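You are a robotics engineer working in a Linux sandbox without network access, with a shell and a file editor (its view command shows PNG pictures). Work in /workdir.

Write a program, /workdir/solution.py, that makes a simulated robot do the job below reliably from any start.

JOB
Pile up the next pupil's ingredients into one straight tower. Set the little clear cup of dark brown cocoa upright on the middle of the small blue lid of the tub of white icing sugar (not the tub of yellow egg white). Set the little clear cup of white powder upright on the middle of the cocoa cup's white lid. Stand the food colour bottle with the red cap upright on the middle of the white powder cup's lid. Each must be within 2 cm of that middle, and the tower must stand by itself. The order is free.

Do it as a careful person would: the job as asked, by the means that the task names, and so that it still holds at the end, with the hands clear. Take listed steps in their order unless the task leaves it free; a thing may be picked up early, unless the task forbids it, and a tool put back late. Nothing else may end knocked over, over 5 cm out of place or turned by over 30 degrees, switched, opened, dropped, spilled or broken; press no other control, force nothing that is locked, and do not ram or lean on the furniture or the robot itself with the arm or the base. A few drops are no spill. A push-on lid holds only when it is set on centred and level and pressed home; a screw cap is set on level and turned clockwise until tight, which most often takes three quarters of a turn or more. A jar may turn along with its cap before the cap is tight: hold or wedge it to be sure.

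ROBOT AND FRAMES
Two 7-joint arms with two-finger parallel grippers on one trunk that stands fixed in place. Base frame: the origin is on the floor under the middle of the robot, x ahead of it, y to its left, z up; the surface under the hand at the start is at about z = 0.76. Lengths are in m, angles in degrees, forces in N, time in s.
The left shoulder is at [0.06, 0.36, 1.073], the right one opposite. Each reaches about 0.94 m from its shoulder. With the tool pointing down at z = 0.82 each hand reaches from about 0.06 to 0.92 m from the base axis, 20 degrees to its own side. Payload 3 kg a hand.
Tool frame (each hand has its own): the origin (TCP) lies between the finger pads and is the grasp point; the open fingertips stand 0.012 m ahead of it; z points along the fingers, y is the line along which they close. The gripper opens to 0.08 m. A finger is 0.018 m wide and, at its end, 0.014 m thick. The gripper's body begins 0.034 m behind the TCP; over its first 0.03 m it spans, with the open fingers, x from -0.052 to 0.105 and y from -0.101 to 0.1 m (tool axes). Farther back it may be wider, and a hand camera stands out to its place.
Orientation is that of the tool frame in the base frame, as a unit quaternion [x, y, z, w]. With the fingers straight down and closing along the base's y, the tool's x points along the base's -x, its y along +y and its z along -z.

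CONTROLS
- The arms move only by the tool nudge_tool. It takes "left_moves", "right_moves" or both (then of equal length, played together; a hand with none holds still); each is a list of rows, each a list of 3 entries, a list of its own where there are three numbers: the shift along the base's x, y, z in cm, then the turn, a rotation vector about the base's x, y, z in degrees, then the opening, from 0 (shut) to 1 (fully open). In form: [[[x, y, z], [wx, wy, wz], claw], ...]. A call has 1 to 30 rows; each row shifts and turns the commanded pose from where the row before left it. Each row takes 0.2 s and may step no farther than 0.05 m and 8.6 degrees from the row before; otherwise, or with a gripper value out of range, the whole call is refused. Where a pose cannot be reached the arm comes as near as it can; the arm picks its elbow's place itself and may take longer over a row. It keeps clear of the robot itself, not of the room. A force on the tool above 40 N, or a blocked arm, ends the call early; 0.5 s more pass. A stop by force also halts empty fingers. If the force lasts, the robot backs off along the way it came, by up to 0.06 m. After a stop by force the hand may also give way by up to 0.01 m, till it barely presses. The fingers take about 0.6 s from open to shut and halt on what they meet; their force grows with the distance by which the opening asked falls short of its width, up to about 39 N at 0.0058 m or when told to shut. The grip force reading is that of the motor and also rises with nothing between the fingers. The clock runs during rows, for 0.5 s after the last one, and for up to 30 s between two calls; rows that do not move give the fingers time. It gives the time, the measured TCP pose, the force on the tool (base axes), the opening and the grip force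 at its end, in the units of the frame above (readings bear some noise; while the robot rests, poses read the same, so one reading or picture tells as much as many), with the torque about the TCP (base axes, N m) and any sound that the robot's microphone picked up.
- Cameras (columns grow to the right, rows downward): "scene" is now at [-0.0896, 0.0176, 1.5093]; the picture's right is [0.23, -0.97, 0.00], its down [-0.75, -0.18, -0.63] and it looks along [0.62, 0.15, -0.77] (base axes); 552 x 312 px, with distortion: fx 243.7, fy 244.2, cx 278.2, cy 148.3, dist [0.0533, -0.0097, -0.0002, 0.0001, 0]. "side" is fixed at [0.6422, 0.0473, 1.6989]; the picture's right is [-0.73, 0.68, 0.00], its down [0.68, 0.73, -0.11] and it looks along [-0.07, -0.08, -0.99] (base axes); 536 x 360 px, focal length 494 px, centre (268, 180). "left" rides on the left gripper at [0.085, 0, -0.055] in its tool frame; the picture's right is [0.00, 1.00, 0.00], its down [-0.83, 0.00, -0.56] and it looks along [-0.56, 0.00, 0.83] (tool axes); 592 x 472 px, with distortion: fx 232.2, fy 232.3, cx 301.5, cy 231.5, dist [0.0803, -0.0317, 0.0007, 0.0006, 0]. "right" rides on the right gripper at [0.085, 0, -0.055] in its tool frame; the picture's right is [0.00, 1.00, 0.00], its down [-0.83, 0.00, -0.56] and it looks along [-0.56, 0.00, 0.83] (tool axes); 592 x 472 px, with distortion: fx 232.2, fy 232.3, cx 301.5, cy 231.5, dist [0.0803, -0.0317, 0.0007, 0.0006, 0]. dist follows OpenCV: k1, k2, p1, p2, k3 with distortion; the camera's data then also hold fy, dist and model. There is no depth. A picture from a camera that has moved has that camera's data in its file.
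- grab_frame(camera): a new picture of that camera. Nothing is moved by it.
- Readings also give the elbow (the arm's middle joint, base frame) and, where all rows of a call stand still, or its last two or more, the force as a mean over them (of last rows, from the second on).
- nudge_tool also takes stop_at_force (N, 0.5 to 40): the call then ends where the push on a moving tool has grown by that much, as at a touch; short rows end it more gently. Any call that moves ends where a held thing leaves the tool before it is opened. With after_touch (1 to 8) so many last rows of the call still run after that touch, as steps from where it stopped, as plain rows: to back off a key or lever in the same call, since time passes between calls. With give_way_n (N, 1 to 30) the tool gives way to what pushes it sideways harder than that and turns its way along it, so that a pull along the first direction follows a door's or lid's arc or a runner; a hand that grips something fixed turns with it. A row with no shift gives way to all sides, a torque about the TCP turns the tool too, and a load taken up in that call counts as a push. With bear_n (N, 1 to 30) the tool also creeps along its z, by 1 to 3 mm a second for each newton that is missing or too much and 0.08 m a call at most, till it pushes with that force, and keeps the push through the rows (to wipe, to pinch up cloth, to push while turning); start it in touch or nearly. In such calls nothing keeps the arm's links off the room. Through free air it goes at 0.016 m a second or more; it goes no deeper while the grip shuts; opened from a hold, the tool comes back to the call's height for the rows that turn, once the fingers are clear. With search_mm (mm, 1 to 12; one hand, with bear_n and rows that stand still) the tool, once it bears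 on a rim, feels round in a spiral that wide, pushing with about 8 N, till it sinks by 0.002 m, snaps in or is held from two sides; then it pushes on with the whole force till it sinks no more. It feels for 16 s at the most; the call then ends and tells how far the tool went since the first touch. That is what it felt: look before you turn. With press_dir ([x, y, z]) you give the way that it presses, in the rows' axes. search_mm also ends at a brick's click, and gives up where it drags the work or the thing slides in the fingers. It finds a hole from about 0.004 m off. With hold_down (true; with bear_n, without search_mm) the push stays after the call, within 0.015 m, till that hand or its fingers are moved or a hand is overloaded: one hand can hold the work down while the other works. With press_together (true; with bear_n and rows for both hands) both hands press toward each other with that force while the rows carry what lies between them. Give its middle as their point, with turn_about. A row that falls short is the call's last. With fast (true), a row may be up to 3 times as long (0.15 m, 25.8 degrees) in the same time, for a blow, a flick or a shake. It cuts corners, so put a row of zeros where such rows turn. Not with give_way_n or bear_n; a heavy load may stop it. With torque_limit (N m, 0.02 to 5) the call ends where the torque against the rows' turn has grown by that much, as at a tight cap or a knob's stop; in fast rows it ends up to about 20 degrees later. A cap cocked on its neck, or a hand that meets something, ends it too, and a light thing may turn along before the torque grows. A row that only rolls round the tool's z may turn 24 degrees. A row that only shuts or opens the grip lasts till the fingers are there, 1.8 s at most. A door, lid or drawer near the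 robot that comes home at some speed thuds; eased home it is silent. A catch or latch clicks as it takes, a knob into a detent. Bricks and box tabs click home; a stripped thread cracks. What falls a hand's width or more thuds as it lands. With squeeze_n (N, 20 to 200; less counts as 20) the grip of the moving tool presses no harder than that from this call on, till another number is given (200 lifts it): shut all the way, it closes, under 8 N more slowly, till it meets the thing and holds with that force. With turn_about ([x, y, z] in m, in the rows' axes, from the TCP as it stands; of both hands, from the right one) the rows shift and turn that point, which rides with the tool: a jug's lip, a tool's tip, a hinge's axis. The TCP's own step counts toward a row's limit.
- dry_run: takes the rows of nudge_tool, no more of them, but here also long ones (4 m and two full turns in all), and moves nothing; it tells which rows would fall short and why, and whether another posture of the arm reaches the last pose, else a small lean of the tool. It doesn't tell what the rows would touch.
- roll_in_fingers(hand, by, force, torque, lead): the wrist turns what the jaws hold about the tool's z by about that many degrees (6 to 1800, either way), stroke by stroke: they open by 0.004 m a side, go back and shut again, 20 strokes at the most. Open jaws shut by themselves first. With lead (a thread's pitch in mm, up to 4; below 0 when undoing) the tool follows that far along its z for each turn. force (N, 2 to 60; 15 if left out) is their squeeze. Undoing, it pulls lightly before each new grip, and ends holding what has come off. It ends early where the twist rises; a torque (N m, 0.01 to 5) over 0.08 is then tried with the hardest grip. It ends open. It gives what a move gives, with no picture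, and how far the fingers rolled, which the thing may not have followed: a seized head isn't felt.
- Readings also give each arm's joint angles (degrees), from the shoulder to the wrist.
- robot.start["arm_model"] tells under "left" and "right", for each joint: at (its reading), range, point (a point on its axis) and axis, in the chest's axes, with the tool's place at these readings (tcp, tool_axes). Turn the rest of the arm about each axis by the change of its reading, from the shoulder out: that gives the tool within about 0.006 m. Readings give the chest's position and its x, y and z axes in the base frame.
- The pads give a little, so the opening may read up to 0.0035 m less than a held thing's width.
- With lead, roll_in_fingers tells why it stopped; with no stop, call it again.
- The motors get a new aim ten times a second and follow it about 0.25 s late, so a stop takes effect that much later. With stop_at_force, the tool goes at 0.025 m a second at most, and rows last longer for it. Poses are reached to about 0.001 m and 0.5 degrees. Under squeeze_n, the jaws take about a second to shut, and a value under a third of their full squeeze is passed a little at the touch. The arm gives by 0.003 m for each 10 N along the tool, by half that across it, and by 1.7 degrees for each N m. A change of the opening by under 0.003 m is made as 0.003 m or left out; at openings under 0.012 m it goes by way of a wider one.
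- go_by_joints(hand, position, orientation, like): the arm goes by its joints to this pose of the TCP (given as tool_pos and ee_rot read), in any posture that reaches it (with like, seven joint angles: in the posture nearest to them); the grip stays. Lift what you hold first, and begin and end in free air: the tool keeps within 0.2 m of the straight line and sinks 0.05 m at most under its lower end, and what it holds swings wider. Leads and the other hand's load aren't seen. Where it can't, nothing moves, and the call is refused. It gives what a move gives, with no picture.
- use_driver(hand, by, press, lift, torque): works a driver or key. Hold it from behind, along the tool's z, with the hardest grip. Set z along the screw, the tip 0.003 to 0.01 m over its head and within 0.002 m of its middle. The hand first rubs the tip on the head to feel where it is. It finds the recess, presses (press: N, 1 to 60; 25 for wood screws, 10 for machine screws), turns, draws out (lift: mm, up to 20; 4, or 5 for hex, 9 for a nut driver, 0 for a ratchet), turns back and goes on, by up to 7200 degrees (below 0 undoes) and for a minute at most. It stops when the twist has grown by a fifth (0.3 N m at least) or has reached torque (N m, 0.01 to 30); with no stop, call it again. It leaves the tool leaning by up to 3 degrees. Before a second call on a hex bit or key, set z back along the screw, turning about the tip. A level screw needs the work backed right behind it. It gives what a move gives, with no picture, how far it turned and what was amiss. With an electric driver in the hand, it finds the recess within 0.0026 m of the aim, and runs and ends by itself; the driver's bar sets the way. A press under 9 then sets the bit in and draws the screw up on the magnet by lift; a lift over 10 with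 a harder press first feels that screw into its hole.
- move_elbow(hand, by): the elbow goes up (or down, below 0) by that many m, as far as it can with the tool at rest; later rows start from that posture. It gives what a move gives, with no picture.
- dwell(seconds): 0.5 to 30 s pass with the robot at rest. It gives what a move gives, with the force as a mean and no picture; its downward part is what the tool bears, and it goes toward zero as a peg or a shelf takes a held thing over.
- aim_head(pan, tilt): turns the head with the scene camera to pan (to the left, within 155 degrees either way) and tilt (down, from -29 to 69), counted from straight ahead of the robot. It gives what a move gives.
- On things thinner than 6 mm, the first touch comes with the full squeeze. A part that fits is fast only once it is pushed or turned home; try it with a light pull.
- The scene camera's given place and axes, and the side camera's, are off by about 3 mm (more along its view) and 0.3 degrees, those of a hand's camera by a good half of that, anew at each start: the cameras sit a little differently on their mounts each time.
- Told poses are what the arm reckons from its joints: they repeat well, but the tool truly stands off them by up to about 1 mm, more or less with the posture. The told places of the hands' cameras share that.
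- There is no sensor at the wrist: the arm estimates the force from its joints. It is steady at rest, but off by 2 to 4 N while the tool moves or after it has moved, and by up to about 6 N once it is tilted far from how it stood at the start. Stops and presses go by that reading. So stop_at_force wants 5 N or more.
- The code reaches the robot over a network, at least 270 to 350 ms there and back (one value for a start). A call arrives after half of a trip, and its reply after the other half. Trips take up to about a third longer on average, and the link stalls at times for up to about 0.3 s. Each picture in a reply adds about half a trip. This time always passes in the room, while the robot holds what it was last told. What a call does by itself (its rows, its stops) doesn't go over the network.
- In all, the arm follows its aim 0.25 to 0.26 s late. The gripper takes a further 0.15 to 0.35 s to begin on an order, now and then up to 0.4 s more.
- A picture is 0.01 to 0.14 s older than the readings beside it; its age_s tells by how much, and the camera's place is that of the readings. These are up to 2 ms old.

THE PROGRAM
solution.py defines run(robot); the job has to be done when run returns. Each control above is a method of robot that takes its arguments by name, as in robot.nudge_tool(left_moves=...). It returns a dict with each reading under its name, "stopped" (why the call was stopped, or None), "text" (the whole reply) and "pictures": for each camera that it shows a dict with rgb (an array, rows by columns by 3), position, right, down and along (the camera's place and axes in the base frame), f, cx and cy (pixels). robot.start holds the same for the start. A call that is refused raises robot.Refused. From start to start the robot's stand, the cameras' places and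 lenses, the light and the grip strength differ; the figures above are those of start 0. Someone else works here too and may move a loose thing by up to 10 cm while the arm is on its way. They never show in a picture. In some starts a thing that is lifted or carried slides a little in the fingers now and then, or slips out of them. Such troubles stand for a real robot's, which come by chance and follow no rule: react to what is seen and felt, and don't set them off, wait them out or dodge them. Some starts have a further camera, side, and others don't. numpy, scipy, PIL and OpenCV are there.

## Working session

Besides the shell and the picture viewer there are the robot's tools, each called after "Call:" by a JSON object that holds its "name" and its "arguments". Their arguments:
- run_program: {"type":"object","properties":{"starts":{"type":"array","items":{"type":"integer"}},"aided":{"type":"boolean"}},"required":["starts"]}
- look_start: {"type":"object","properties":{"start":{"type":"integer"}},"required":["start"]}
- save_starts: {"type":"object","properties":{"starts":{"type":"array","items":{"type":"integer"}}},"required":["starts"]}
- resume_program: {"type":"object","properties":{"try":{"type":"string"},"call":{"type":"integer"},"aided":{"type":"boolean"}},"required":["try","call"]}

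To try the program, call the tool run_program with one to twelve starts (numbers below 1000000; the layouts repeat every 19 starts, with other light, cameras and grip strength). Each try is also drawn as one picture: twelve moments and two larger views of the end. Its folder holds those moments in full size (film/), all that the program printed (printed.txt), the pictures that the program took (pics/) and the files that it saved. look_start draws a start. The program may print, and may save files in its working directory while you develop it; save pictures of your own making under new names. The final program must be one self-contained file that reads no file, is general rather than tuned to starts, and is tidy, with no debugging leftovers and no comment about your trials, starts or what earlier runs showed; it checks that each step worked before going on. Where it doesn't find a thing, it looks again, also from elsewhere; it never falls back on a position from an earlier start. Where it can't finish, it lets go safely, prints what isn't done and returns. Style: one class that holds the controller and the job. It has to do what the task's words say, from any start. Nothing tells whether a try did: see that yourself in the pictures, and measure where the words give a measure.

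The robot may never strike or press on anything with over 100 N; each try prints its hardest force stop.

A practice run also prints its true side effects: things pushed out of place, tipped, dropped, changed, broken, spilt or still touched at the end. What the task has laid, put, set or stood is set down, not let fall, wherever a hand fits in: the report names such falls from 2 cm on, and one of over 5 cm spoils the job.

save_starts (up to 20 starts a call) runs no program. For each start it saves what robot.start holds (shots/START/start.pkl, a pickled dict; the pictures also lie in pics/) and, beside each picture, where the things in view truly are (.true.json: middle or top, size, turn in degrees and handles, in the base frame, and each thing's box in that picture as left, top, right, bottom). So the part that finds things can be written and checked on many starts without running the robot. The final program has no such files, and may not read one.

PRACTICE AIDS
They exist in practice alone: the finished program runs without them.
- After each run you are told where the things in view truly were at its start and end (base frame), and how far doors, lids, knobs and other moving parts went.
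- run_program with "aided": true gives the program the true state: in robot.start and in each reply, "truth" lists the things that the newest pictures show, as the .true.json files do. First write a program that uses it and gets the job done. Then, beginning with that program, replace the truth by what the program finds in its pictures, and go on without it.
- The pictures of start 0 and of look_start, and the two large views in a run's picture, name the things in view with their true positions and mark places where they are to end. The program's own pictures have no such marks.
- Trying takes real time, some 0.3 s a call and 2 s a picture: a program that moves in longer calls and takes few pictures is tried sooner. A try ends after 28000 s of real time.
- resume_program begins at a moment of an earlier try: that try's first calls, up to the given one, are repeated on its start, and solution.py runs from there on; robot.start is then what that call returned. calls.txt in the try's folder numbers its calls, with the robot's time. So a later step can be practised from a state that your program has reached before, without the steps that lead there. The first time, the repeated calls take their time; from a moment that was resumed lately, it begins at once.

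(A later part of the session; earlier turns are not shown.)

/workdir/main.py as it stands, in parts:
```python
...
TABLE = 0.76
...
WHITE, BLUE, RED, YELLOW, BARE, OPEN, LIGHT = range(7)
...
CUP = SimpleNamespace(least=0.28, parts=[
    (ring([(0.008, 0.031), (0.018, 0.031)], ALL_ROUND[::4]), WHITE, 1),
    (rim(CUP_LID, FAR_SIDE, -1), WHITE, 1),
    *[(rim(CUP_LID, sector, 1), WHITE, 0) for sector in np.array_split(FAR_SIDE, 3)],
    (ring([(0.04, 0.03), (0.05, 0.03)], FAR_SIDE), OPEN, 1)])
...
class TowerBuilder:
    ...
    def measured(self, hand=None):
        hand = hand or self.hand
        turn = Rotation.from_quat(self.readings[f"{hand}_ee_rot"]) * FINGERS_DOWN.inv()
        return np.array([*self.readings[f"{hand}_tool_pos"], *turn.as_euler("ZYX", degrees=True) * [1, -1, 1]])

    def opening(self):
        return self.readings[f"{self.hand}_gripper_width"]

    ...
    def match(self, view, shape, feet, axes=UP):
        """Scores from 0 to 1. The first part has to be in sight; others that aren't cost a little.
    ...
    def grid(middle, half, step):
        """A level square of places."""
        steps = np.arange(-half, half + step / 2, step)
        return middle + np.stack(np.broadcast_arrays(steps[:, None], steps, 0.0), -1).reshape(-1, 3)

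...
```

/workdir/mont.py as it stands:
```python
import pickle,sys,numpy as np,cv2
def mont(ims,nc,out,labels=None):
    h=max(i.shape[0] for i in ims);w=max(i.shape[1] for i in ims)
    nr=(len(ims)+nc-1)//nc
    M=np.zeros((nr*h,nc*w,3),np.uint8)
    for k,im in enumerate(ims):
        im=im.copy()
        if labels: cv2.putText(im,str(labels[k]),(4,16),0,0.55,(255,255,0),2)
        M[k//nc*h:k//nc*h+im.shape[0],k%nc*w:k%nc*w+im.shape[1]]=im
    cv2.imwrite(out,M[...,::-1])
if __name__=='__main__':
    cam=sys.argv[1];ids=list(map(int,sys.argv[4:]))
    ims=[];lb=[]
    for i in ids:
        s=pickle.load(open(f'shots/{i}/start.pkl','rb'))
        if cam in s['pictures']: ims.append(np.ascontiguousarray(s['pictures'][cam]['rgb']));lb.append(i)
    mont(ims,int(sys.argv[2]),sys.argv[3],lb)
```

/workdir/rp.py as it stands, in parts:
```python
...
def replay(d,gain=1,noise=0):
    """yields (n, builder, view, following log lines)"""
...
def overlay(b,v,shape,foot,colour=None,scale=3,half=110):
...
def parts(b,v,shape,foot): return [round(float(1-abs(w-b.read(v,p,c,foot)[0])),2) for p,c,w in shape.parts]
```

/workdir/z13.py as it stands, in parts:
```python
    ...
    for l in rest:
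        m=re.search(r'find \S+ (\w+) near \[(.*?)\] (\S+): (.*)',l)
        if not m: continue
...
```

Call:
{"name": "run_program", "arguments": {"starts": [200,202,203,206,208,211], "aided": true}}

```text
start 200: the program ran to its end; ended at 389 s after 205 calls; force stops 0; side effects: sugar tub was pushed out of place; picture: runs/025_start200/film.png
truly, at the start (base frame, m): cocoa portion cup middle [0.8, 0.1, 0.774], turned -90.0 degrees; small blue lid middle [0.62, 0.05, 0.818], turned -90.0 degrees; cream of tartar portion cup middle [0.82, -0.05, 0.774], turned -90.0 degrees; white lid middle [0.8, 0.1, 0.789], turned -90.0 degrees; red food colour bottle middle [0.65, -0.12, 0.801], turned -90.0 degrees; white lid middle [0.82, -0.05, 0.789], turned -90.0 degrees; lid middle [0.65, -0.12, 0.838], turned -90.0 degrees; dial middle [0.72, -0.27, 0.808], turned to 0.0 degrees (shut 0.0, open 355.0); kitchen timer middle [0.72, -0.27, 0.777], turned -100.0 degrees; lid middle [0.84, -0.305, 0.838], turned -82.0 degrees; icing sugar tub middle [0.62, 0.05, 0.788], turned -90.0 degrees; green food colour bottle middle [0.84, -0.305, 0.801], turned -82.0 degrees; lid middle [0.9, -0.25, 0.838], turned -74.0 degrees; clamshell lid middle [0.734, 0.425, 1.026], turned to 180.0 degrees (shut 0.0, open 180.0); lid middle [0.9, -0.305, 0.838], turned -66.0 degrees; blue food colour bottle middle [0.9, -0.25, 0.801], turned -74.0 degrees
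truly, at the end (base frame, m): cocoa portion cup middle [0.595, -0.035, 0.833], turned -16.0 degrees; small blue lid middle [0.595, -0.036, 0.818], turned -92.0 degrees; cream of tartar portion cup middle [0.597, -0.035, 0.864], turned -36.0 degrees; white lid middle [0.595, -0.035, 0.847], turned -16.0 degrees; red food colour bottle middle [0.597, -0.037, 0.921], turned -45.0 degrees; white lid middle [0.597, -0.035, 0.878], turned -36.0 degrees; clamshell lid middle [0.734, 0.425, 1.026], turned to 180.0 degrees (shut 0.0, open 180.0); paper gift bag middle [0.74, 0.431, 0.894]; piping template sheet middle [0.757, 0.434, 0.897], its own corners [[0.722, 0.517, 0.76], [0.789, 0.35, 0.76], [0.781, 0.347, 1.036], [0.713, 0.514, 1.036]], 15% lying open; clear clamshell box middle [0.736, 0.426, 0.846], turned 112.0 degrees; sponge middle [0.67, -0.49, 0.776]; lid middle [0.597, -0.037, 0.958], turned -45.0 degrees; dial middle [0.72, -0.27, 0.808], turned to 0.0 degrees (shut 0.0, open 355.0)
truly, parts that move: dial turns from 0 (shut) to 355 (open) degrees: 0 at the start, 0 to 0 on the way, 0 at the end; clamshell lid turns from 0 (shut) to 180 (open) degrees: 180 at the start, 180 to 180 on the way, 180 at the end; white mixer whisk turns from 0 (shut) to 360 (open) degrees: 0 at the start, 0 to 0 on the way, 0 at the end; white mixer planetary hub turns from 0 (shut) to 360 (open) degrees: -0 at the start, -0 to -0 on the way, -0 at the end
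moved the cocoa cup to [0.7318 0.039 ]
pushed the tub to about [ 0.5945 -0.0366]
Setback: the cocoa cup is not where it was looked for
moved the white powder cup to [ 0.8112 -0.1383]
Setback: the white powder cup is not where it was looked for
moved the red food colour bottle to [ 0.7356 -0.1305]
Setback: the red food colour bottle is not where it was looked for
The tower stands.

start 202: the program ran to its end; ended at 262 s after 153 calls; force stops 0; side effects: sugar tub was pushed out of place; picture: runs/025_start202/film.png
truly, at the start (base frame, m): cocoa portion cup middle [0.75, 0.05, 0.774], turned -90.0 degrees; small blue lid middle [0.57, 0.0, 0.818], turned -90.0 degrees; cream of tartar portion cup middle [0.77, -0.1, 0.774], turned -90.0 degrees; white lid middle [0.75, 0.05, 0.789], turned -90.0 degrees; red food colour bottle middle [0.6, -0.17, 0.801], turned -90.0 degrees; white lid middle [0.77, -0.1, 0.789], turned -90.0 degrees; clamshell lid middle [0.684, 0.375, 1.026], turned to 180.0 degrees (shut 0.0, open 180.0); paper gift bag middle [0.69, 0.381, 0.894]; piping template sheet middle [0.707, 0.384, 0.897], its own corners [[0.672, 0.467, 0.76], [0.739, 0.3, 0.76], [0.731, 0.297, 1.036], [0.663, 0.464, 1.036]], 15% lying open; dial middle [0.67, -0.32, 0.808], turned to 0.0 degrees (shut 0.0, open 355.0); lid middle [0.6, -0.17, 0.838], turned -90.0 degrees; kitchen timer middle [0.67, -0.32, 0.777], turned -100.0 degrees; lid middle [0.79, -0.355, 0.838], turned -82.0 degrees; paper gift bag middle [0.901, 0.341, 0.937]; piping template sheet middle [0.918, 0.343, 0.938], its own corners [[0.896, 0.43, 0.801], [0.939, 0.255, 0.801], [0.93, 0.253, 1.076], [0.886, 0.428, 1.076]], 15% lying open; green food colour bottle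 middle [0.79, -0.355, 0.801], turned -82.0 degrees
truly, at the end (base frame, m): cocoa portion cup middle [0.766, 0.1, 0.774], turned -113.0 degrees; small blue lid middle [0.59, -0.064, 0.818], turned -89.0 degrees; cream of tartar portion cup middle [0.77, -0.1, 0.774], turned -90.0 degrees; white lid middle [0.766, 0.1, 0.789], turned -113.0 degrees; red food colour bottle middle [0.6, -0.17, 0.801], turned -90.0 degrees; white lid middle [0.77, -0.1, 0.789], turned -90.0 degrees; clamshell lid middle [0.684, 0.375, 1.026], turned to 180.0 degrees (shut 0.0, open 180.0); paper gift bag middle [0.69, 0.381, 0.894]; piping template sheet middle [0.707, 0.384, 0.897], its own corners [[0.672, 0.467, 0.76], [0.739, 0.3, 0.76], [0.731, 0.297, 1.036], [0.663, 0.464, 1.036]], 15% lying open; lid middle [0.6, -0.17, 0.838], turned -90.0 degrees; dial middle [0.67, -0.32, 0.808], turned to 0.0 degrees (shut 0.0, open 355.0); sponge middle [0.62, -0.54, 0.776]; kitchen timer middle [0.67, -0.32, 0.777], turned -100.0 degrees; kitchen scale tare button middle [0.684, -0.535, 0.779], slid to -0.0 (shut 0.0, open 0.002)
truly, parts that move: clamshell lid turns from 0 (shut) to 180 (open) degrees: 180 at the start, 180 to 180 on the way, 180 at the end; dial turns from 0 (shut) to 355 (open) degrees: 0 at the start, 0 to 0 on the way, 0 at the end; kitchen scale tare button slides from 0 (shut) to 2 (open) mm: -0 at the start, -0 to -0 on the way, -0 at the end; white mixer whisk turns from 0 (shut) to 360 (open) degrees: 0 at the start, 0 to 0 on the way, 0 at the end; white mixer planetary hub turns from 0 (shut) to 360 (open) degrees: -0 at the start, -0 to -0 on the way, -0 at the end; white mixer head turns from 0 (shut) to 52 (open) degrees: -0 at the start, -0 to -0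 on the way, -0 at the end
moved the cocoa cup to [0.7784 0.1119]
pushed the tub to about [ 0.5898 -0.065 ]
Setback: the cocoa cup is not where it was looked for
Setback: the cocoa cup is not in sight
Setback: the cocoa cup is not in sight
Setback: the cocoa cup is not in sight
Setback: the cocoa cup is not in sight
Setback: the cocoa cup is not in sight
Setback: the cocoa cup is not in sight
Setback: the cocoa cup is not in sight
Setback: the cocoa cup is not in sight
Setback: the cocoa cup is not in sight
Setback: the cocoa cup is not in sight
Setback: the cocoa cup is not in sight
Setback: the cocoa cup is not in sight
Setback: the cocoa cup is not in sight
Setback: the cocoa cup is not in sight
Setback: the cocoa cup is not in sight
Setback: the cocoa cup is not in sight
Setback: the cocoa cup is not in sight
Not done: the cocoa cup was not seen in its place on the tower.
Not done: the white powder cup was not seen in its place on the tower.
Not done: the red food colour bottle was not seen in its place on the tower.

start 203: the program ran to its end; ended at 381 s after 207 calls; force stops 0; side effects: sugar tub was pushed out of place; picture: runs/025_start203/film.png
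truly, at the start (base frame, m): cocoa portion cup middle [0.7, 0.1, 0.774], turned -90.0 degrees; small blue lid middle [0.52, 0.05, 0.818], turned -90.0 degrees; cream of tartar portion cup middle [0.72, -0.05, 0.774], turned -90.0 degrees; white lid middle [0.7, 0.1, 0.789], turned -90.0 degrees; red food colour bottle middle [0.55, -0.12, 0.801], turned -90.0 degrees; white lid middle [0.72, -0.05, 0.789], turned -90.0 degrees; dial middle [0.62, -0.27, 0.808], turned to 0.0 degrees (shut 0.0, open 355.0); lid middle [0.55, -0.12, 0.838], turned -90.0 degrees; lid middle [0.74, -0.305, 0.838], turned -82.0 degrees; kitchen timer middle [0.62, -0.27, 0.777], turned -100.0 degrees; lid middle [0.8, -0.25, 0.838], turned -74.0 degrees; green food colour bottle middle [0.74, -0.305, 0.801], turned -82.0 degrees; lid middle [0.8, -0.305, 0.838], turned -66.0 degrees; clamshell lid middle [0.633, 0.425, 1.026], turned to 180.0 degrees (shut 0.0, open 180.0); blue food colour bottle middle [0.8, -0.25, 0.801], turned -74.0 degrees; yellow food colour bottle middle [0.8, -0.305, 0.801], turned -66.0 degrees
truly, at the end (base frame, m): cocoa portion cup middle [0.437, 0.094, 0.833], turned 3.0 degrees; small blue lid middle [0.438, 0.096, 0.818], turned -87.0 degrees; white lid middle [0.437, 0.094, 0.847], turned 3.0 degrees; red food colour bottle middle [0.441, 0.097, 0.921], turned -65.0 degrees; white lid middle [0.439, 0.097, 0.878], turned 40.0 degrees; clamshell lid middle [0.633, 0.425, 1.026], turned to 180.0 degrees (shut 0.0, open 180.0); paper gift bag middle [0.64, 0.431, 0.894]; lid middle [0.441, 0.097, 0.958], turned -65.0 degrees; piping template sheet middle [0.657, 0.434, 0.897], its own corners [[0.622, 0.517, 0.76], [0.689, 0.35, 0.76], [0.681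, 0.347, 1.036], [0.613, 0.514, 1.036]], 15% lying open; sponge middle [0.57, -0.49, 0.776]; dial middle [0.62, -0.27, 0.808], turned to 0.0 degrees (shut 0.0, open 355.0); kitchen timer middle [0.62, -0.27, 0.777], turned -100.0 degrees; kitchen scale tare button middle [0.634, -0.485, 0.779], slid to -0.0 (shut 0.0, open 0.002); icing sugar tub middle [0.438, 0.096, 0.788], turned -87.0 degrees; lid middle [0.74, -0.305, 0.838], turned -82.0 degrees
truly, parts that move: dial turns from 0 (shut) to 355 (open) degrees: 0 at the start, 0 to 0 on the way, 0 at the end; clamshell lid turns from 0 (shut) to 180 (open) degrees: 180 at the start, 180 to 180 on the way, 180 at the end; kitchen scale tare button slides from 0 (shut) to 2 (open) mm: -0 at the start, -0 to -0 on the way, -0 at the end; white mixer whisk turns from 0 (shut) to 360 (open) degrees: 0 at the start, 0 to 0 on the way, 0 at the end
moved the cocoa cup to [0.6334 0.1419]
pushed the tub to about [0.4382 0.0966]
Setback: the cocoa cup is not where it was looked for
moved the white powder cup to [ 0.7192 -0.1226]
Setback: the white powder cup is not where it was looked for
Setback: the icing sugar tub is not where it was looked for
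moved the red food colour bottle to [ 0.5073 -0.049 ]
Setback: the red food colour bottle is not where it was looked for
Setback: the icing sugar tub is not where it was looked for
The tower stands.

start 206: the program ran to its end; ended at 578 s after 291 calls; force stops 0; side effects: sugar tub was pushed out of place; picture: runs/025_start206/film.png
truly, at the start (base frame, m): cocoa portion cup middle [0.75, 0.1, 0.774], turned -90.0 degrees; small blue lid middle [0.57, 0.05, 0.818], turned -90.0 degrees; cream of tartar portion cup middle [0.77, -0.05, 0.774], turned -90.0 degrees; white lid middle [0.75, 0.1, 0.789], turned -90.0 degrees; red food colour bottle middle [0.6, -0.12, 0.801], turned -90.0 degrees; white lid middle [0.77, -0.05, 0.789], turned -90.0 degrees; lid middle [0.6, -0.12, 0.838], turned -90.0 degrees; clamshell lid middle [0.684, 0.425, 1.026], turned to 180.0 degrees (shut 0.0, open 180.0); paper gift bag middle [0.69, 0.431, 0.894]; piping template sheet middle [0.707, 0.434, 0.897], its own corners [[0.672, 0.517, 0.76], [0.739, 0.35, 0.76], [0.731, 0.347, 1.036], [0.663, 0.514, 1.036]], 15% lying open; dial middle [0.67, -0.27, 0.808], turned to 0.0 degrees (shut 0.0, open 355.0); kitchen timer middle [0.67, -0.27, 0.777], turned -100.0 degrees; icing sugar tub middle [0.57, 0.05, 0.788], turned -90.0 degrees; paper gift bag middle [0.901, 0.391, 0.937]; lid middle [0.79, -0.305, 0.838], turned -82.0 degrees; green food colour bottle middle [0.79, -0.305, 0.801], turned -82.0 degrees
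truly, at the end (base frame, m): cocoa portion cup middle [0.644, 0.104, 0.833], turned 118.0 degrees; small blue lid middle [0.648, 0.102, 0.818], turned -90.0 degrees; cream of tartar portion cup middle [0.647, 0.103, 0.864], turned -31.0 degrees; white lid middle [0.644, 0.104, 0.847], turned 118.0 degrees; red food colour bottle middle [0.647, 0.103, 0.921], turned -96.0 degrees; white lid middle [0.647, 0.103, 0.878], turned -31.0 degrees; clamshell lid middle [0.684, 0.425, 1.026], turned to 180.0 degrees (shut 0.0, open 180.0); paper gift bag middle [0.69, 0.431, 0.894]; piping template sheet middle [0.707, 0.434, 0.897], its own corners [[0.672, 0.517, 0.76], [0.739, 0.35, 0.76], [0.731, 0.347, 1.036], [0.663, 0.514, 1.036]], 15% lying open; sponge middle [0.62, -0.49, 0.776]; lid middle [0.647, 0.103, 0.958], turned -96.0 degrees; dial middle [0.67, -0.27, 0.808], turned to 0.0 degrees (shut 0.0, open 355.0); kitchen timer middle [0.67, -0.27, 0.777], turned -100.0 degrees; kitchen scale tare button middle [0.684, -0.485, 0.779], slid to -0.0 (shut 0.0, open 0.002)
truly, parts that move: clamshell lid turns from 0 (shut) to 180 (open) degrees: 180 at the start, 180 to 180 on the way, 180 at the end; dial turns from 0 (shut) to 355 (open) degrees: 0 at the start, 0 to 0 on the way, 0 at the end; kitchen scale tare button slides from 0 (shut) to 2 (open) mm: -0 at the start, -0 to -0 on the way, -0 at the end; white mixer whisk turns from 0 (shut) to 360 (open) degrees: 0 at the start, 0 to 0 on the way, 0 at the end; white mixer planetary hub turns from 0 (shut) to 360 (open) degrees: -0 at the start, -0 to -0 on the way, -0 at the end
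moved the cocoa cup to [0.8343 0.1456]
pushed the tub to about [0.6492 0.1015]
Setback: the cocoa cup is not where it was looked for
Setback: the cocoa cup is not in sight
Setback: the cocoa cup is not in sight
Setback: the icing sugar tub is not where it was looked for
Setback: the hand met something on its way down to the cocoa cup
Setback: the cocoa cup is not in sight
Setback: the cocoa cup is not in sight
Setback: the cocoa cup is not in sight
Setback: the icing sugar tub is not where it was looked for
moved the white powder cup to [ 0.7829 -0.1132]
Setback: the white powder cup is not where it was looked for
moved the red food colour bottle to [ 0.6745 -0.1295]
Setback: the red food colour bottle is not where it was looked for
The tower stands.

start 208: the program ran to its end; ended at 377 s after 205 calls; force stops 0; side effects: sugar tub was pushed out of place; picture: runs/025_start208/film.png
truly, at the start (base frame, m): cocoa portion cup middle [0.75, 0.1, 0.774], turned -90.0 degrees; small blue lid middle [0.57, 0.05, 0.818], turned -90.0 degrees; cream of tartar portion cup middle [0.77, -0.05, 0.774], turned -90.0 degrees; white lid middle [0.75, 0.1, 0.789], turned -90.0 degrees; red food colour bottle middle [0.6, -0.12, 0.801], turned -90.0 degrees; white lid middle [0.77, -0.05, 0.789], turned -90.0 degrees; lid middle [0.6, -0.12, 0.838], turned -90.0 degrees; clamshell lid middle [0.684, 0.425, 1.026], turned to 180.0 degrees (shut 0.0, open 180.0); paper gift bag middle [0.69, 0.431, 0.894]; piping template sheet middle [0.707, 0.434, 0.897], its own corners [[0.672, 0.517, 0.76], [0.739, 0.35, 0.76], [0.731, 0.347, 1.036], [0.663, 0.514, 1.036]], 15% lying open; dial middle [0.67, -0.27, 0.808], turned to 0.0 degrees (shut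 0.0, open 355.0); kitchen timer middle [0.67, -0.27, 0.777], turned -100.0 degrees; icing sugar tub middle [0.57, 0.05, 0.788], turned -90.0 degrees; lid middle [0.79, -0.305, 0.838], turned -82.0 degrees; paper gift bag middle [0.901, 0.391, 0.937]; green food colour bottle middle [0.79, -0.305, 0.801], turned -82.0 degrees
truly, at the end (base frame, m): cocoa portion cup middle [0.501, 0.094, 0.833], turned -85.0 degrees; small blue lid middle [0.502, 0.096, 0.818], turned -91.0 degrees; cream of tartar portion cup middle [0.499, 0.096, 0.864], turned -37.0 degrees; white lid middle [0.501, 0.094, 0.847], turned -85.0 degrees; red food colour bottle middle [0.5, 0.095, 0.921], turned -64.0 degrees; white lid middle [0.499, 0.096, 0.878], turned -37.0 degrees; clamshell lid middle [0.684, 0.425, 1.026], turned to 180.0 degrees (shut 0.0, open 180.0); lid middle [0.5, 0.095, 0.958], turned -64.0 degrees; paper gift bag middle [0.69, 0.431, 0.894]; piping template sheet middle [0.707, 0.434, 0.897], its own corners [[0.672, 0.517, 0.76], [0.739, 0.35, 0.76], [0.731, 0.347, 1.036], [0.663, 0.514, 1.036]], 15% lying open; sponge middle [0.62, -0.49, 0.776]; dial middle [0.67, -0.27, 0.808], turned to 0.0 degrees (shut 0.0, open 355.0); kitchen timer middle [0.67, -0.27, 0.777], turned -100.0 degrees; icing sugar tub middle [0.502, 0.096, 0.788], turned -91.0 degrees; kitchen scale tare button middle [0.684, -0.485, 0.779], slid to -0.0 (shut 0.0, open 0.002)
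truly, parts that move: clamshell lid turns from 0 (shut) to 180 (open) degrees: 180 at the start, 180 to 180 on the way, 180 at the end; dial turns from 0 (shut) to 355 (open) degrees: 0 at the start, 0 to 0 on the way, 0 at the end; kitchen scale tare button slides from 0 (shut) to 2 (open) mm: -0 at the start, -0 to -0 on the way, -0 at the end; white mixer whisk turns from 0 (shut) to 360 (open) degrees: 0 at the start, 0 to 0 on the way, 0 at the end
moved the cocoa cup to [0.6619 0.111 ]
pushed the tub to about [0.5007 0.0962]
Setback: the cocoa cup is not where it was looked for
moved the white powder cup to [ 0.7081 -0.085 ]
Setback: the white powder cup is not where it was looked for
Setback: the icing sugar tub is not where it was looked for
moved the red food colour bottle to [ 0.5347 -0.0788]
Setback: the red food colour bottle is not where it was looked for
The tower stands.

start 211: the program ran to its end; ended at 391 s after 203 calls; force stops 0; side effects: sugar tub was pushed out of place; picture: runs/025_start211/film.png
truly, at the start (base frame, m): cocoa portion cup middle [0.8, 0.1, 0.774], turned -90.0 degrees; small blue lid middle [0.62, 0.05, 0.818], turned -90.0 degrees; cream of tartar portion cup middle [0.82, -0.05, 0.774], turned -90.0 degrees; white lid middle [0.8, 0.1, 0.789], turned -90.0 degrees; red food colour bottle middle [0.65, -0.12, 0.801], turned -90.0 degrees; white lid middle [0.82, -0.05, 0.789], turned -90.0 degrees; icing sugar tub middle [0.62, 0.05, 0.788], turned -90.0 degrees; lid middle [0.65, -0.12, 0.838], turned -90.0 degrees; clamshell lid middle [0.734, 0.425, 1.026], turned to 180.0 degrees (shut 0.0, open 180.0); dial middle [0.72, -0.27, 0.808], turned to 0.0 degrees (shut 0.0, open 355.0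); paper gift bag middle [0.74, 0.431, 0.894]; piping template sheet middle [0.757, 0.434, 0.897], its own corners [[0.722, 0.517, 0.76], [0.789, 0.35, 0.76], [0.781, 0.347, 1.036], [0.713, 0.514, 1.036]], 15% lying open; kitchen timer middle [0.72, -0.27, 0.777], turned -100.0 degrees; lid middle [0.84, -0.305, 0.838], turned -82.0 degrees; sponge middle [0.67, -0.49, 0.776]; green food colour bottle middle [0.84, -0.305, 0.801], turned -82.0 degrees
truly, at the end (base frame, m): cocoa portion cup middle [0.661, 0.009, 0.833], turned -56.0 degrees; small blue lid middle [0.661, 0.01, 0.818], turned -95.0 degrees; cream of tartar portion cup middle [0.662, 0.009, 0.864], turned -66.0 degrees; white lid middle [0.661, 0.009, 0.847], turned -56.0 degrees; red food colour bottle middle [0.66, 0.006, 0.921], turned -104.0 degrees; white lid middle [0.662, 0.009, 0.878], turned -66.0 degrees; clamshell lid middle [0.734, 0.425, 1.026], turned to 180.0 degrees (shut 0.0, open 180.0); paper gift bag middle [0.74, 0.431, 0.894]; piping template sheet middle [0.757, 0.434, 0.897], its own corners [[0.722, 0.517, 0.76], [0.789, 0.35, 0.76], [0.781, 0.347, 1.036], [0.713, 0.514, 1.036]], 15% lying open; sponge middle [0.67, -0.49, 0.776]; dial middle [0.72, -0.27, 0.808], turned to 0.0 degrees (shut 0.0, open 355.0)
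truly, parts that move: clamshell lid turns from 0 (shut) to 180 (open) degrees: 180 at the start, 180 to 180 on the way, 180 at the end; dial turns from 0 (shut) to 355 (open) degrees: 0 at the start, 0 to 0 on the way, 0 at the end; white mixer whisk turns from 0 (shut) to 360 (open) degrees: 0 at the start, 0 to 0 on the way, 0 at the end; white mixer planetary hub turns from 0 (shut) to 360 (open) degrees: -0 at the start, -0 to -0 on the way, -0 at the end; kitchen scale tare button slides from 0 (shut) to 2 (open) mm: -0 at the start, -0 to -0 on the way, -0 at the end
moved the cocoa cup to [0.7134 0.1472]
pushed the tub to about [0.6619 0.0089]
Setback: the cocoa cup is not where it was looked for
moved the white powder cup to [ 0.8186 -0.1295]
Setback: the white powder cup is not where it was looked for
moved the red food colour bottle to [ 0.5952 -0.1817]
Setback: the red food colour bottle is not where it was looked for
The tower stands.
```

```bash
cd /workdir; grep -E "look|find|inspect|RAISED" runs/025_start202/dev.log | cut -c1-190 | sed -n 14,50p; echo; grep -E "look|find|inspect|RAISED|choose|stopped" runs/025_start206/dev.log | cut -c1-190 | sed -n 18,75p; cat rp.py
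```

```text
[103.8] look (0.14s) pic 6 left at [  0.6978   0.0801   0.9289 -23.9755   9.9092  -0.2436]
[103.8] find (0.03s) CUP near [0.752 0.054 0.76 ] 0.024: 
[115.7] look (0.09s) pic 7 right at [ 0.4985  0.0301  1.0705 14.9326  0.4394 -0.1731]
[115.7] find (0.12s) TUB near [0.64 0.   0.76] 0.44: 0.95 [ 0.5903 -0.0633  0.76  ]
[115.7] find (0.23s) CUP near [0.64 0.   0.76] 0.44: 0.52 [ 0.7713 -0.1     0.76  ]; 0.38 [0.7703 0.1033 0.76  ]
[119.8] look (0.09s) pic 8 right at [ 0.6181 -0.2273  0.8992 39.9283 10.1291 -0.0163]
[119.8] find (0.02s) CUP near [ 0.7713 -0.1     0.76  ] 0.02: 0.59 [ 0.7703 -0.0987  0.76  ]
[119.8] inspect_cup (0.12s) 0.53 [ 0.7703 -0.0987  0.76  ]
[122.7] look (0.09s) pic 9 right at [ 0.6505 -0.0571  0.899  52.9044 10.1055  0.2257]
[122.7] find (0.02s) CUP near [0.7703 0.1033 0.76  ] 0.02: 
[122.7] inspect_cup (0.12s) 
[126.6] look (0.11s) pic 10 right at [ 0.5598 -0.25    1.0696  5.0436  0.234   0.1044]
[126.6] find (0.12s) TUB near [0.64 0.   0.76] 0.44: 0.97 [ 0.5896 -0.0623  0.76  ]
[126.6] find (0.25s) CUP near [0.64 0.   0.76] 0.44: 0.51 [ 0.771 -0.098  0.76 ]
[129.3] look (0.09s) pic 11 right at [ 0.5833 -0.1667  0.8999 20.2225 10.0333  0.0751]
[129.3] find (0.02s) CUP near [ 0.771 -0.098  0.76 ] 0.02: 0.60 [ 0.7714 -0.0983  0.76  ]
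[129.3] inspect_cup (0.12s) 0.54 [ 0.7714 -0.0983  0.76  ]
[132.1] look (0.11s) pic 12 right at [ 0.4199 -0.0994  1.0705  4.8443 -9.6341  0.1784]
[132.1] find (0.11s) TUB near [0.64 0.   0.76] 0.44: 0.92 [ 0.59   -0.0627  0.76  ]
[132.1] find (0.52s) CUP near [0.64 0.   0.76] 0.44: 0.48 [ 0.771  -0.0987  0.76  ]; 0.35 [0.7713 0.1024 0.76  ]
[135.5] look (0.09s) pic 13 right at [ 0.608  -0.2137  0.8994 35.2898 10.0517  0.1754]
[135.5] find (0.02s) CUP near [ 0.771  -0.0987  0.76  ] 0.02: 0.60 [ 0.7707 -0.0984  0.76  ]
[135.5] inspect_cup (0.12s) 0.53 [ 0.7707 -0.0984  0.76  ]
[137.9] look (0.10s) pic 14 right at [ 0.6962 -0.0821  0.8988 67.8669  9.8718  0.2772]
[137.9] find (0.02s) CUP near [0.7713 0.1024 0.76  ] 0.02: 
[137.9] inspect_cup (0.13s) 
[141.1] look (0.10s) pic 15 right at [ 0.5995 -0.0498  1.0196 14.9509  5.2363  0.2384]
[141.1] find (0.12s) TUB near [0.64 0.   0.76] 0.44: 0.99 [ 0.5897 -0.0633  0.76  ]
[141.1] find (0.25s) CUP near [0.64 0.   0.76] 0.44: 0.61 [ 0.7703 -0.0997  0.76  ]; 0.42 [0.7681 0.1024 0.76  ]
[144.4] look (0.10s) pic 16 right at [  0.6065   0.0151   0.899  -34.9359  10.1253  -0.0622]
[144.4] find (0.02s) CUP near [ 0.7703 -0.0997  0.76  ] 0.02: 0.59 [ 0.7733 -0.1     0.76  ]
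[144.4] inspect_cup (0.13s) 0.56 [ 0.7733 -0.1     0.76  ]
[146.8] look (0.11s) pic 17 right at [ 0.5684  0.1086  0.8987 -1.4765 10.3293 -0.2117]
[146.8] find (0.02s) CUP near [0.7681 0.1024 0.76  ] 0.02: 
[146.8] inspect_cup (0.14s) 
[149.5] look (0.10s) pic 18 right at [ 0.5599 -0.0798  1.0698  9.9839  0.4667  0.0743]
[149.5] find (0.11s) TUB near [0.64 0.   0.76] 0.44: 0.96 [ 0.5893 -0.0633  0.76  ]

[103.5] find (0.00s) CUP near [0.7537 0.1023 0.76  ] 0.024: 
[113.4] look (0.10s) pic 7 right at [ 0.4996  0.0309  1.071  15.1744 -0.2121  0.1439]
[113.4] find (0.10s) TUB near [0.64 0.   0.76] 0.44: 0.92 [0.6497 0.1017 0.76  ]
[113.4] find (0.24s) CUP near [0.64 0.   0.76] 0.44: 0.58 [ 0.7717 -0.051   0.76  ]; 0.41 [0.8363 0.1483 0.76  ]
[116.6] look (0.12s) pic 8 right at [ 0.6262 -0.1874  0.8997 43.7459 10.2945  0.0726]
[116.6] find (0.03s) CUP near [ 0.7717 -0.051   0.76  ] 0.02: 0.65 [ 0.772 -0.05   0.76 ]
[116.6] inspect_cup (0.16s) 0.56 [ 0.772 -0.05   0.76 ]
[119.3] look (0.12s) pic 9 right at [ 0.7169 -0.0113  0.8998 53.0783  9.7529  0.0044]
[119.3] find (0.03s) CUP near [0.8363 0.1483 0.76  ] 0.02: 
[119.3] inspect_cup (0.15s) 
[122.5] look (0.10s) pic 10 right at [ 0.5593 -0.2493  1.0706  4.9293  0.0099  0.229 ]
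[122.5] find (0.12s) TUB near [0.64 0.   0.76] 0.44: 0.95 [0.65  0.102 0.76 ]
[122.5] find (0.22s) CUP near [0.64 0.   0.76] 0.44: 0.56 [ 0.7727 -0.0503  0.76  ]
[125.6] look (0.12s) pic 11 right at [ 0.5724 -0.0617  0.9006  3.5832 10.0921 -0.2014]
[125.6] find (0.04s) CUP near [ 0.7727 -0.0503  0.76  ] 0.02: 0.67 [ 0.7717 -0.051   0.76  ]
[125.6] inspect_cup (0.17s) 0.56 [ 0.7717 -0.051   0.76  ]
[128.4] look (0.10s) pic 12 right at [ 0.4195 -0.0997  1.0705  4.9401 -9.5293 -0.0482]
[128.4] find (0.06s) TUB near [0.64 0.   0.76] 0.44: 
[130.9] look (0.10s) pic 13 right at [ 0.6    -0.0489  1.0212 14.8402  4.832  -0.1671]
[130.9] find (0.11s) TUB near [0.64 0.   0.76] 0.44: 0.97 [0.65   0.1017 0.76  ]
[130.9] find (0.22s) CUP near [0.64 0.   0.76] 0.44: 0.67 [ 0.7716 -0.0507  0.76  ]; 0.39 [0.8357 0.1473 0.76  ]
[133.6] look (0.10s) pic 14 right at [  0.5754  -0.0101   0.9001 -11.7434  10.16    -0.1087]
[133.6] find (0.02s) CUP near [ 0.7716 -0.0507  0.76  ] 0.02: 0.62 [ 0.7713 -0.051   0.76  ]
[133.6] inspect_cup (0.13s) 0.58 [ 0.7713 -0.051   0.76  ]
[136.8] look (0.10s) pic 15 right at [ 0.6787  0.0239  0.9006 38.3074  9.909   0.2028]
[136.8] find (0.02s) CUP near [0.8357 0.1473 0.76  ] 0.02: 0.30 [0.8357 0.147  0.76  ]
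[136.8] inspect_cup (0.14s) 0.38 [0.8357 0.147  0.76  ]
[147.9] look (0.11s) pic 16 left at [  0.7961   0.1936   0.9289 -50.3468   9.5424  -0.0781]
[147.9] find (0.03s) CUP near [0.8357 0.147  0.76  ] 0.024: 0.77 [0.8327 0.146  0.76  ]
[147.9] choose (0.03s) [  0.8327   0.146    0.7764 -60.4801  14.       0.    ]
[152.0] look (0.10s) pic 17 left at [  0.8314   0.1462   0.824  -60.3641  13.9503   0.0067]
[152.0] find (0.02s) CUP near [0.8327 0.146  0.76  ] 0.012: 0.94 [0.8334 0.1457 0.76  ]
[156.8] nudge (0.00s) left n=9 {'stop_at_force': 8} -> [  0.8327   0.1448   0.782  -60.3714  14.0486   0.0657] w 0.0802 g 0.1 F [0.9, 2.0, 1.8] stopped in row 9 (left hand): the force on the
[168.7] look (0.10s) pic 18 right at [ 0.5604 -0.081   1.071  10.2118 -0.2589 -0.322 ]
[168.7] find (0.11s) TUB near [0.64 0.   0.76] 0.44: 0.94 [0.65  0.102 0.76 ]
[168.7] find (0.20s) CUP near [0.64 0.   0.76] 0.44: 0.56 [ 0.772 -0.051  0.76 ]
[171.6] look (0.10s) pic 19 right at [ 0.5878 -0.13    0.9007 23.7365  9.9913  0.128 ]
[171.6] find (0.02s) CUP near [ 0.772 -0.051  0.76 ] 0.02: 0.63 [ 0.772  -0.0503  0.76  ]
[171.6] inspect_cup (0.13s) 0.57 [ 0.772  -0.0503  0.76  ]
[174.4] look (0.09s) pic 20 right at [ 0.4993  0.0305  1.072  14.9468  0.0149  0.1137]
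[174.4] find (0.10s) TUB near [0.64 0.   0.76] 0.44: 0.92 [0.6497 0.1014 0.76  ]
[174.4] find (0.22s) CUP near [0.64 0.   0.76] 0.44: 0.60 [ 0.7716 -0.0513  0.76  ]; 0.30 [0.8361 0.1484 0.76  ]
[178.1] look (0.16s) pic 21 right at [ 0.6263 -0.1885  0.9002 43.6121  9.8436 -0.1076]
[178.1] find (0.05s) CUP near [ 0.7716 -0.0513  0.76  ] 0.02: 0.64 [ 0.772  -0.0506  0.76  ]
[178.1] inspect_cup (0.22s) 0.56 [ 0.772  -0.0506  0.76  ]
[180.9] look (0.09s) pic 22 right at [ 0.7164 -0.0119  0.8998 53.5922  9.9062  0.0114]
[180.9] find (0.02s) CUP near [0.8361 0.1484 0.76  ] 0.02: 
[180.9] inspect_cup (0.12s) 
[184.2] look (0.12s) pic 23 right at [ 0.5604 -0.2497  1.0704  5.2728  0.2289 -0.0105]
[184.2] find (0.15s) TUB near [0.64 0.   0.76] 0.44: 0.95 [0.6507 0.1027 0.76  ]
[184.2] find (0.30s) CUP near [0.64 0.   0.76] 0.44: 0.59 [ 0.773  -0.0497  0.76  ]
[187.4] look (0.13s) pic 24 right at [ 0.5737 -0.0621  0.9004  3.6884  9.9812 -0.0921]
[187.4] find (0.04s) CUP near [ 0.773  -0.0497  0.76  ] 0.02: 0.66 [ 0.772 -0.051  0.76 ]
[187.4] inspect_cup (0.18s) 0.57 [ 0.772 -0.051  0.76 ]
[190.2] look (0.12s) pic 25 right at [ 0.4199 -0.1007  1.0713  5.0417 -9.6627 -0.2646]
[190.2] find (0.06s) TUB near [0.64 0.   0.76] 0.44: 
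[192.8] look (0.13s) pic 26 right at [ 0.6002 -0.0499  1.0215 14.9533  4.7177 -0.157 ]
[192.8] find (0.13s) TUB near [0.64 0.   0.76] 0.44: 0.97 [0.65   0.1017 0.76  ]
"""replay of a dev run's pictures"""
import numpy as np,cv2,glob,json,re,os
import main as M
from main import *
from mont import mont
class Fake:
    Refused=KeyError
    def __init__(s):
        s.start={}
        for h in ('left','right'):
            s.start.update({h+'_tool_pos':[0,0,0],h+'_ee_rot':[0,1,0,0],h+'_gripper_width':.08})
    def grab_frame(s,camera): return {'pictures':{camera:s.pic}}
    def dry_run(s,**k): return {'text':'ok'}
def replay(d,gain=1,noise=0):
    """yields (n, builder, view, following log lines)"""
    fs=[f for f in sorted(glob.glob(d+'/pics/*.png')) if '/000_' not in f]
    L=open(d+'/dev.log').read().split('\n');b=TowerBuilder(Fake());w={'left':.08,'right':.08};n=0
    for i,l in enumerate(L):
        m=re.search(r'nudge \S+ (\w+) .* w (\S+) g',l)
        if m: w[m[1]]=float(m[2])
        m=re.search(r'look \S+ pic (\d+) (\w+) at \[(.*)\]',l)
        if not m: continue
        h=m[2];pose=np.array(m[3].split(),float);f=fs[n];n+=1
        p={k:(np.array(v) if isinstance(v,list) else v) for k,v in json.load(open(f[:-3]+'json')).items()}
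        p['rgb']=cv2.imread(f)[...,::-1]
        if gain!=1 or noise: p['rgb']=np.clip(p['rgb']*gain+np.random.randn(*p['rgb'].shape)*noise,0,255)
        b.robot.pic=p;b.hand=h
        b.readings.update({h+'_tool_pos':pose[:3],h+'_ee_rot':b.orientation(pose).as_quat(),h+'_gripper_width':w[h]})
        b.views=b.views[-8:]
        rest=[]
        for k in L[i+1:]:
            if ' look ' in k: break
            rest.append(k)
        yield n,b,b.look(),rest
def overlay(b,v,shape,foot,colour=None,scale=3,half=110):
    im=np.array(v['rgb'],np.uint8) if colour is None else np.repeat((np.nan_to_num(v['maps'][colour],nan=.5)*255).astype(np.uint8)[...,None],3,2)
    im=cv2.resize(im,None,fx=scale,fy=scale,interpolation=cv2.INTER_CUBIC)
    side=np.cross(UP,v['position']-foot);side/=np.linalg.norm(side);A=np.array([np.cross(side,UP),side,UP]);allp=[]
    for pts,c,want in shape.parts:
        x,y=b.project(v,foot+pts@A);allp.append(np.c_[x,y])
        for xx,yy in zip(x,y): cv2.circle(im,(int((xx+.5)*scale),int((yy+.5)*scale)),1,(0,160,0) if want else (255,0,0),-1)
    cx,cy=(np.vstack(allp).mean(0)*scale).astype(int);h=half*scale
    im=np.pad(im,((h,h),(h,h),(0,0)))
    return im[cy:cy+2*h,cx:cx+2*h]
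def parts(b,v,shape,foot): return [round(float(1-abs(w-b.read(v,p,c,foot)[0])),2) for p,c,w in shape.parts]
```

```bash
cd /workdir; cat > z14.py <<'E'
from rp import *
import sys
d=sys.argv[1]; foot=np.array([float(sys.argv[2]),float(sys.argv[3]),TABLE]); want=[int(a) for a in sys.argv[4:]]
ims=[];lab=[]
for n,b,v,rest in replay(d):
    if n>max(want): break
    if n in want:
        g=b.grid(foot,0.008,0.001); sc=b.match(v,CUP,g); f=g[sc.argmax()]
        print(n, round(sc.max(),2), f.round(3), parts(b,v,CUP,f))
        ims.append(overlay(b,v,CUP,f,None,3,60));lab.append(str(n))
        ims.append(overlay(b,v,CUP,f,WHITE,3,60));lab.append(str(n))
mont(ims,4,'v/m.png',lab)
E
python z14.py runs/025_start202 0.768 0.102 7 9 10 14 15 17
```

```text
7 0.38 [0.77  0.103 0.76 ] [1.0, 0.83, 0.75, 0.71, 0.85, 0.93]
9 0.13 [0.768 0.103 0.76 ] [1.0, 0.94, 0.69, 0.49, 0.62, 0.55]
10 0.24 [0.768 0.104 0.76 ] [1.0, 0.9, 0.63, 0.76, 0.74, 0.67]
14 0.11 [0.768 0.103 0.76 ] [1.0, 0.96, 0.58, 0.39, 0.68, 0.57]
15 0.42 [0.769 0.103 0.76 ] [1.0, 0.86, 0.85, 0.76, 0.81, 0.85]
17 0.25 [0.769 0.104 0.76 ] [1.0, 0.88, 0.53, 0.76, 0.6, 0.91]
```

View /workdir/v/m.png

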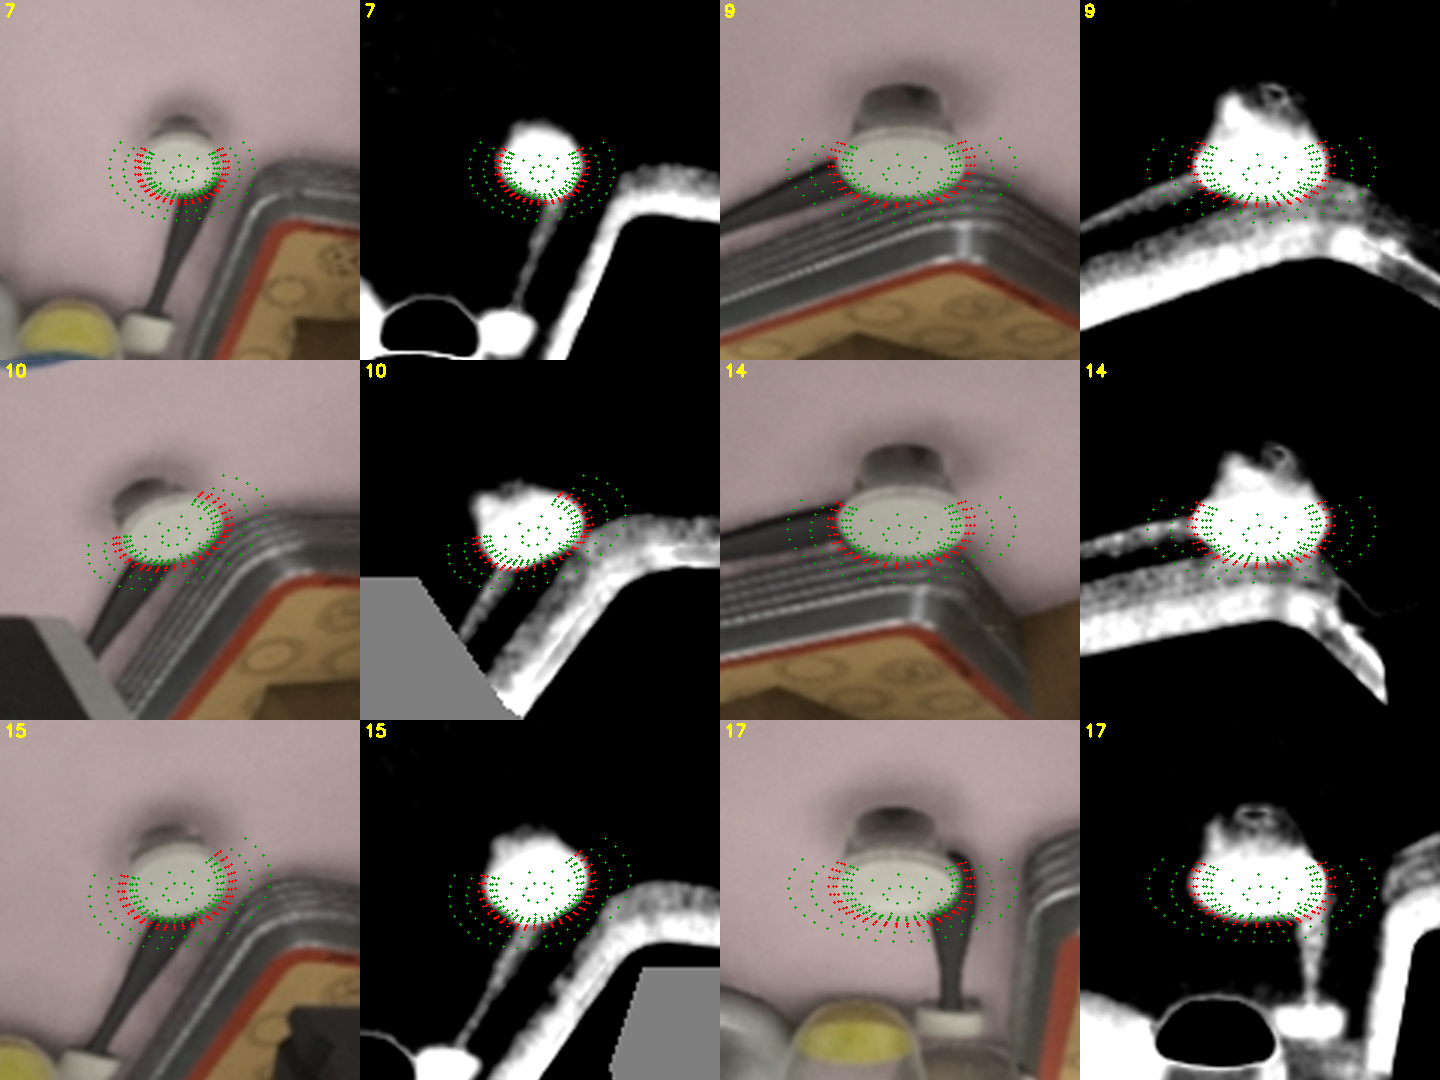

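```bash
cd /workdir; cat > z15.py <<'E'
"""collect (view, query) pairs from dev runs into a pickle for detector variants"""
from rp import *
import pickle,sys
out=[]
for d in sorted(glob.glob('runs/0*_start*')):
    if not os.path.exists(d+'/dev.log') or d[5:8] not in ('016','020','023','024','025'): continue
    try:
        for n,b,v,rest in replay(d):
            q=[]
            for l in rest:
                m=re.search(r'find \S+ (\w+) near \[(.*?)\] (\S+): (.*)',l)
                if m:
                    hits=[(float(a),np.array(p.split(),float)) for a,p in re.findall(r'([\d.]+) \[(.*?)\]',m[4])]
                    q.append((m[1],np.array(m[2].split(),float),float(m[3]),hits))
                m=re.search(r'find_lying \S+ ([\d.]+) \[(.*?)\] (\S+)',l)
                if m: q.append(('LYING',np.array(m[2].split(),float),0.012,[(float(m[1]),np.array(m[2].split(),float))]))
            if q: out.append((d,n,b.hand,b.measured(),b.opening(),{k:x for k,x in v.items() if k!='maps'},b.tint_counts[b.hand].astype(np.float32).copy(),q))
    except Exception as e: print(d,e)
print(len(out))
pickle.dump(out,open('/tmp/views.pkl','wb'))
E
time python z15.py; nproc; free -g | head -2
```

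```text
1014
2
               total        used        free      shared  buff/cache   available
Mem:               3           0           2           0           1           3
real	2m18.580s
user	1m52.433s
sys	0m5.348s
```

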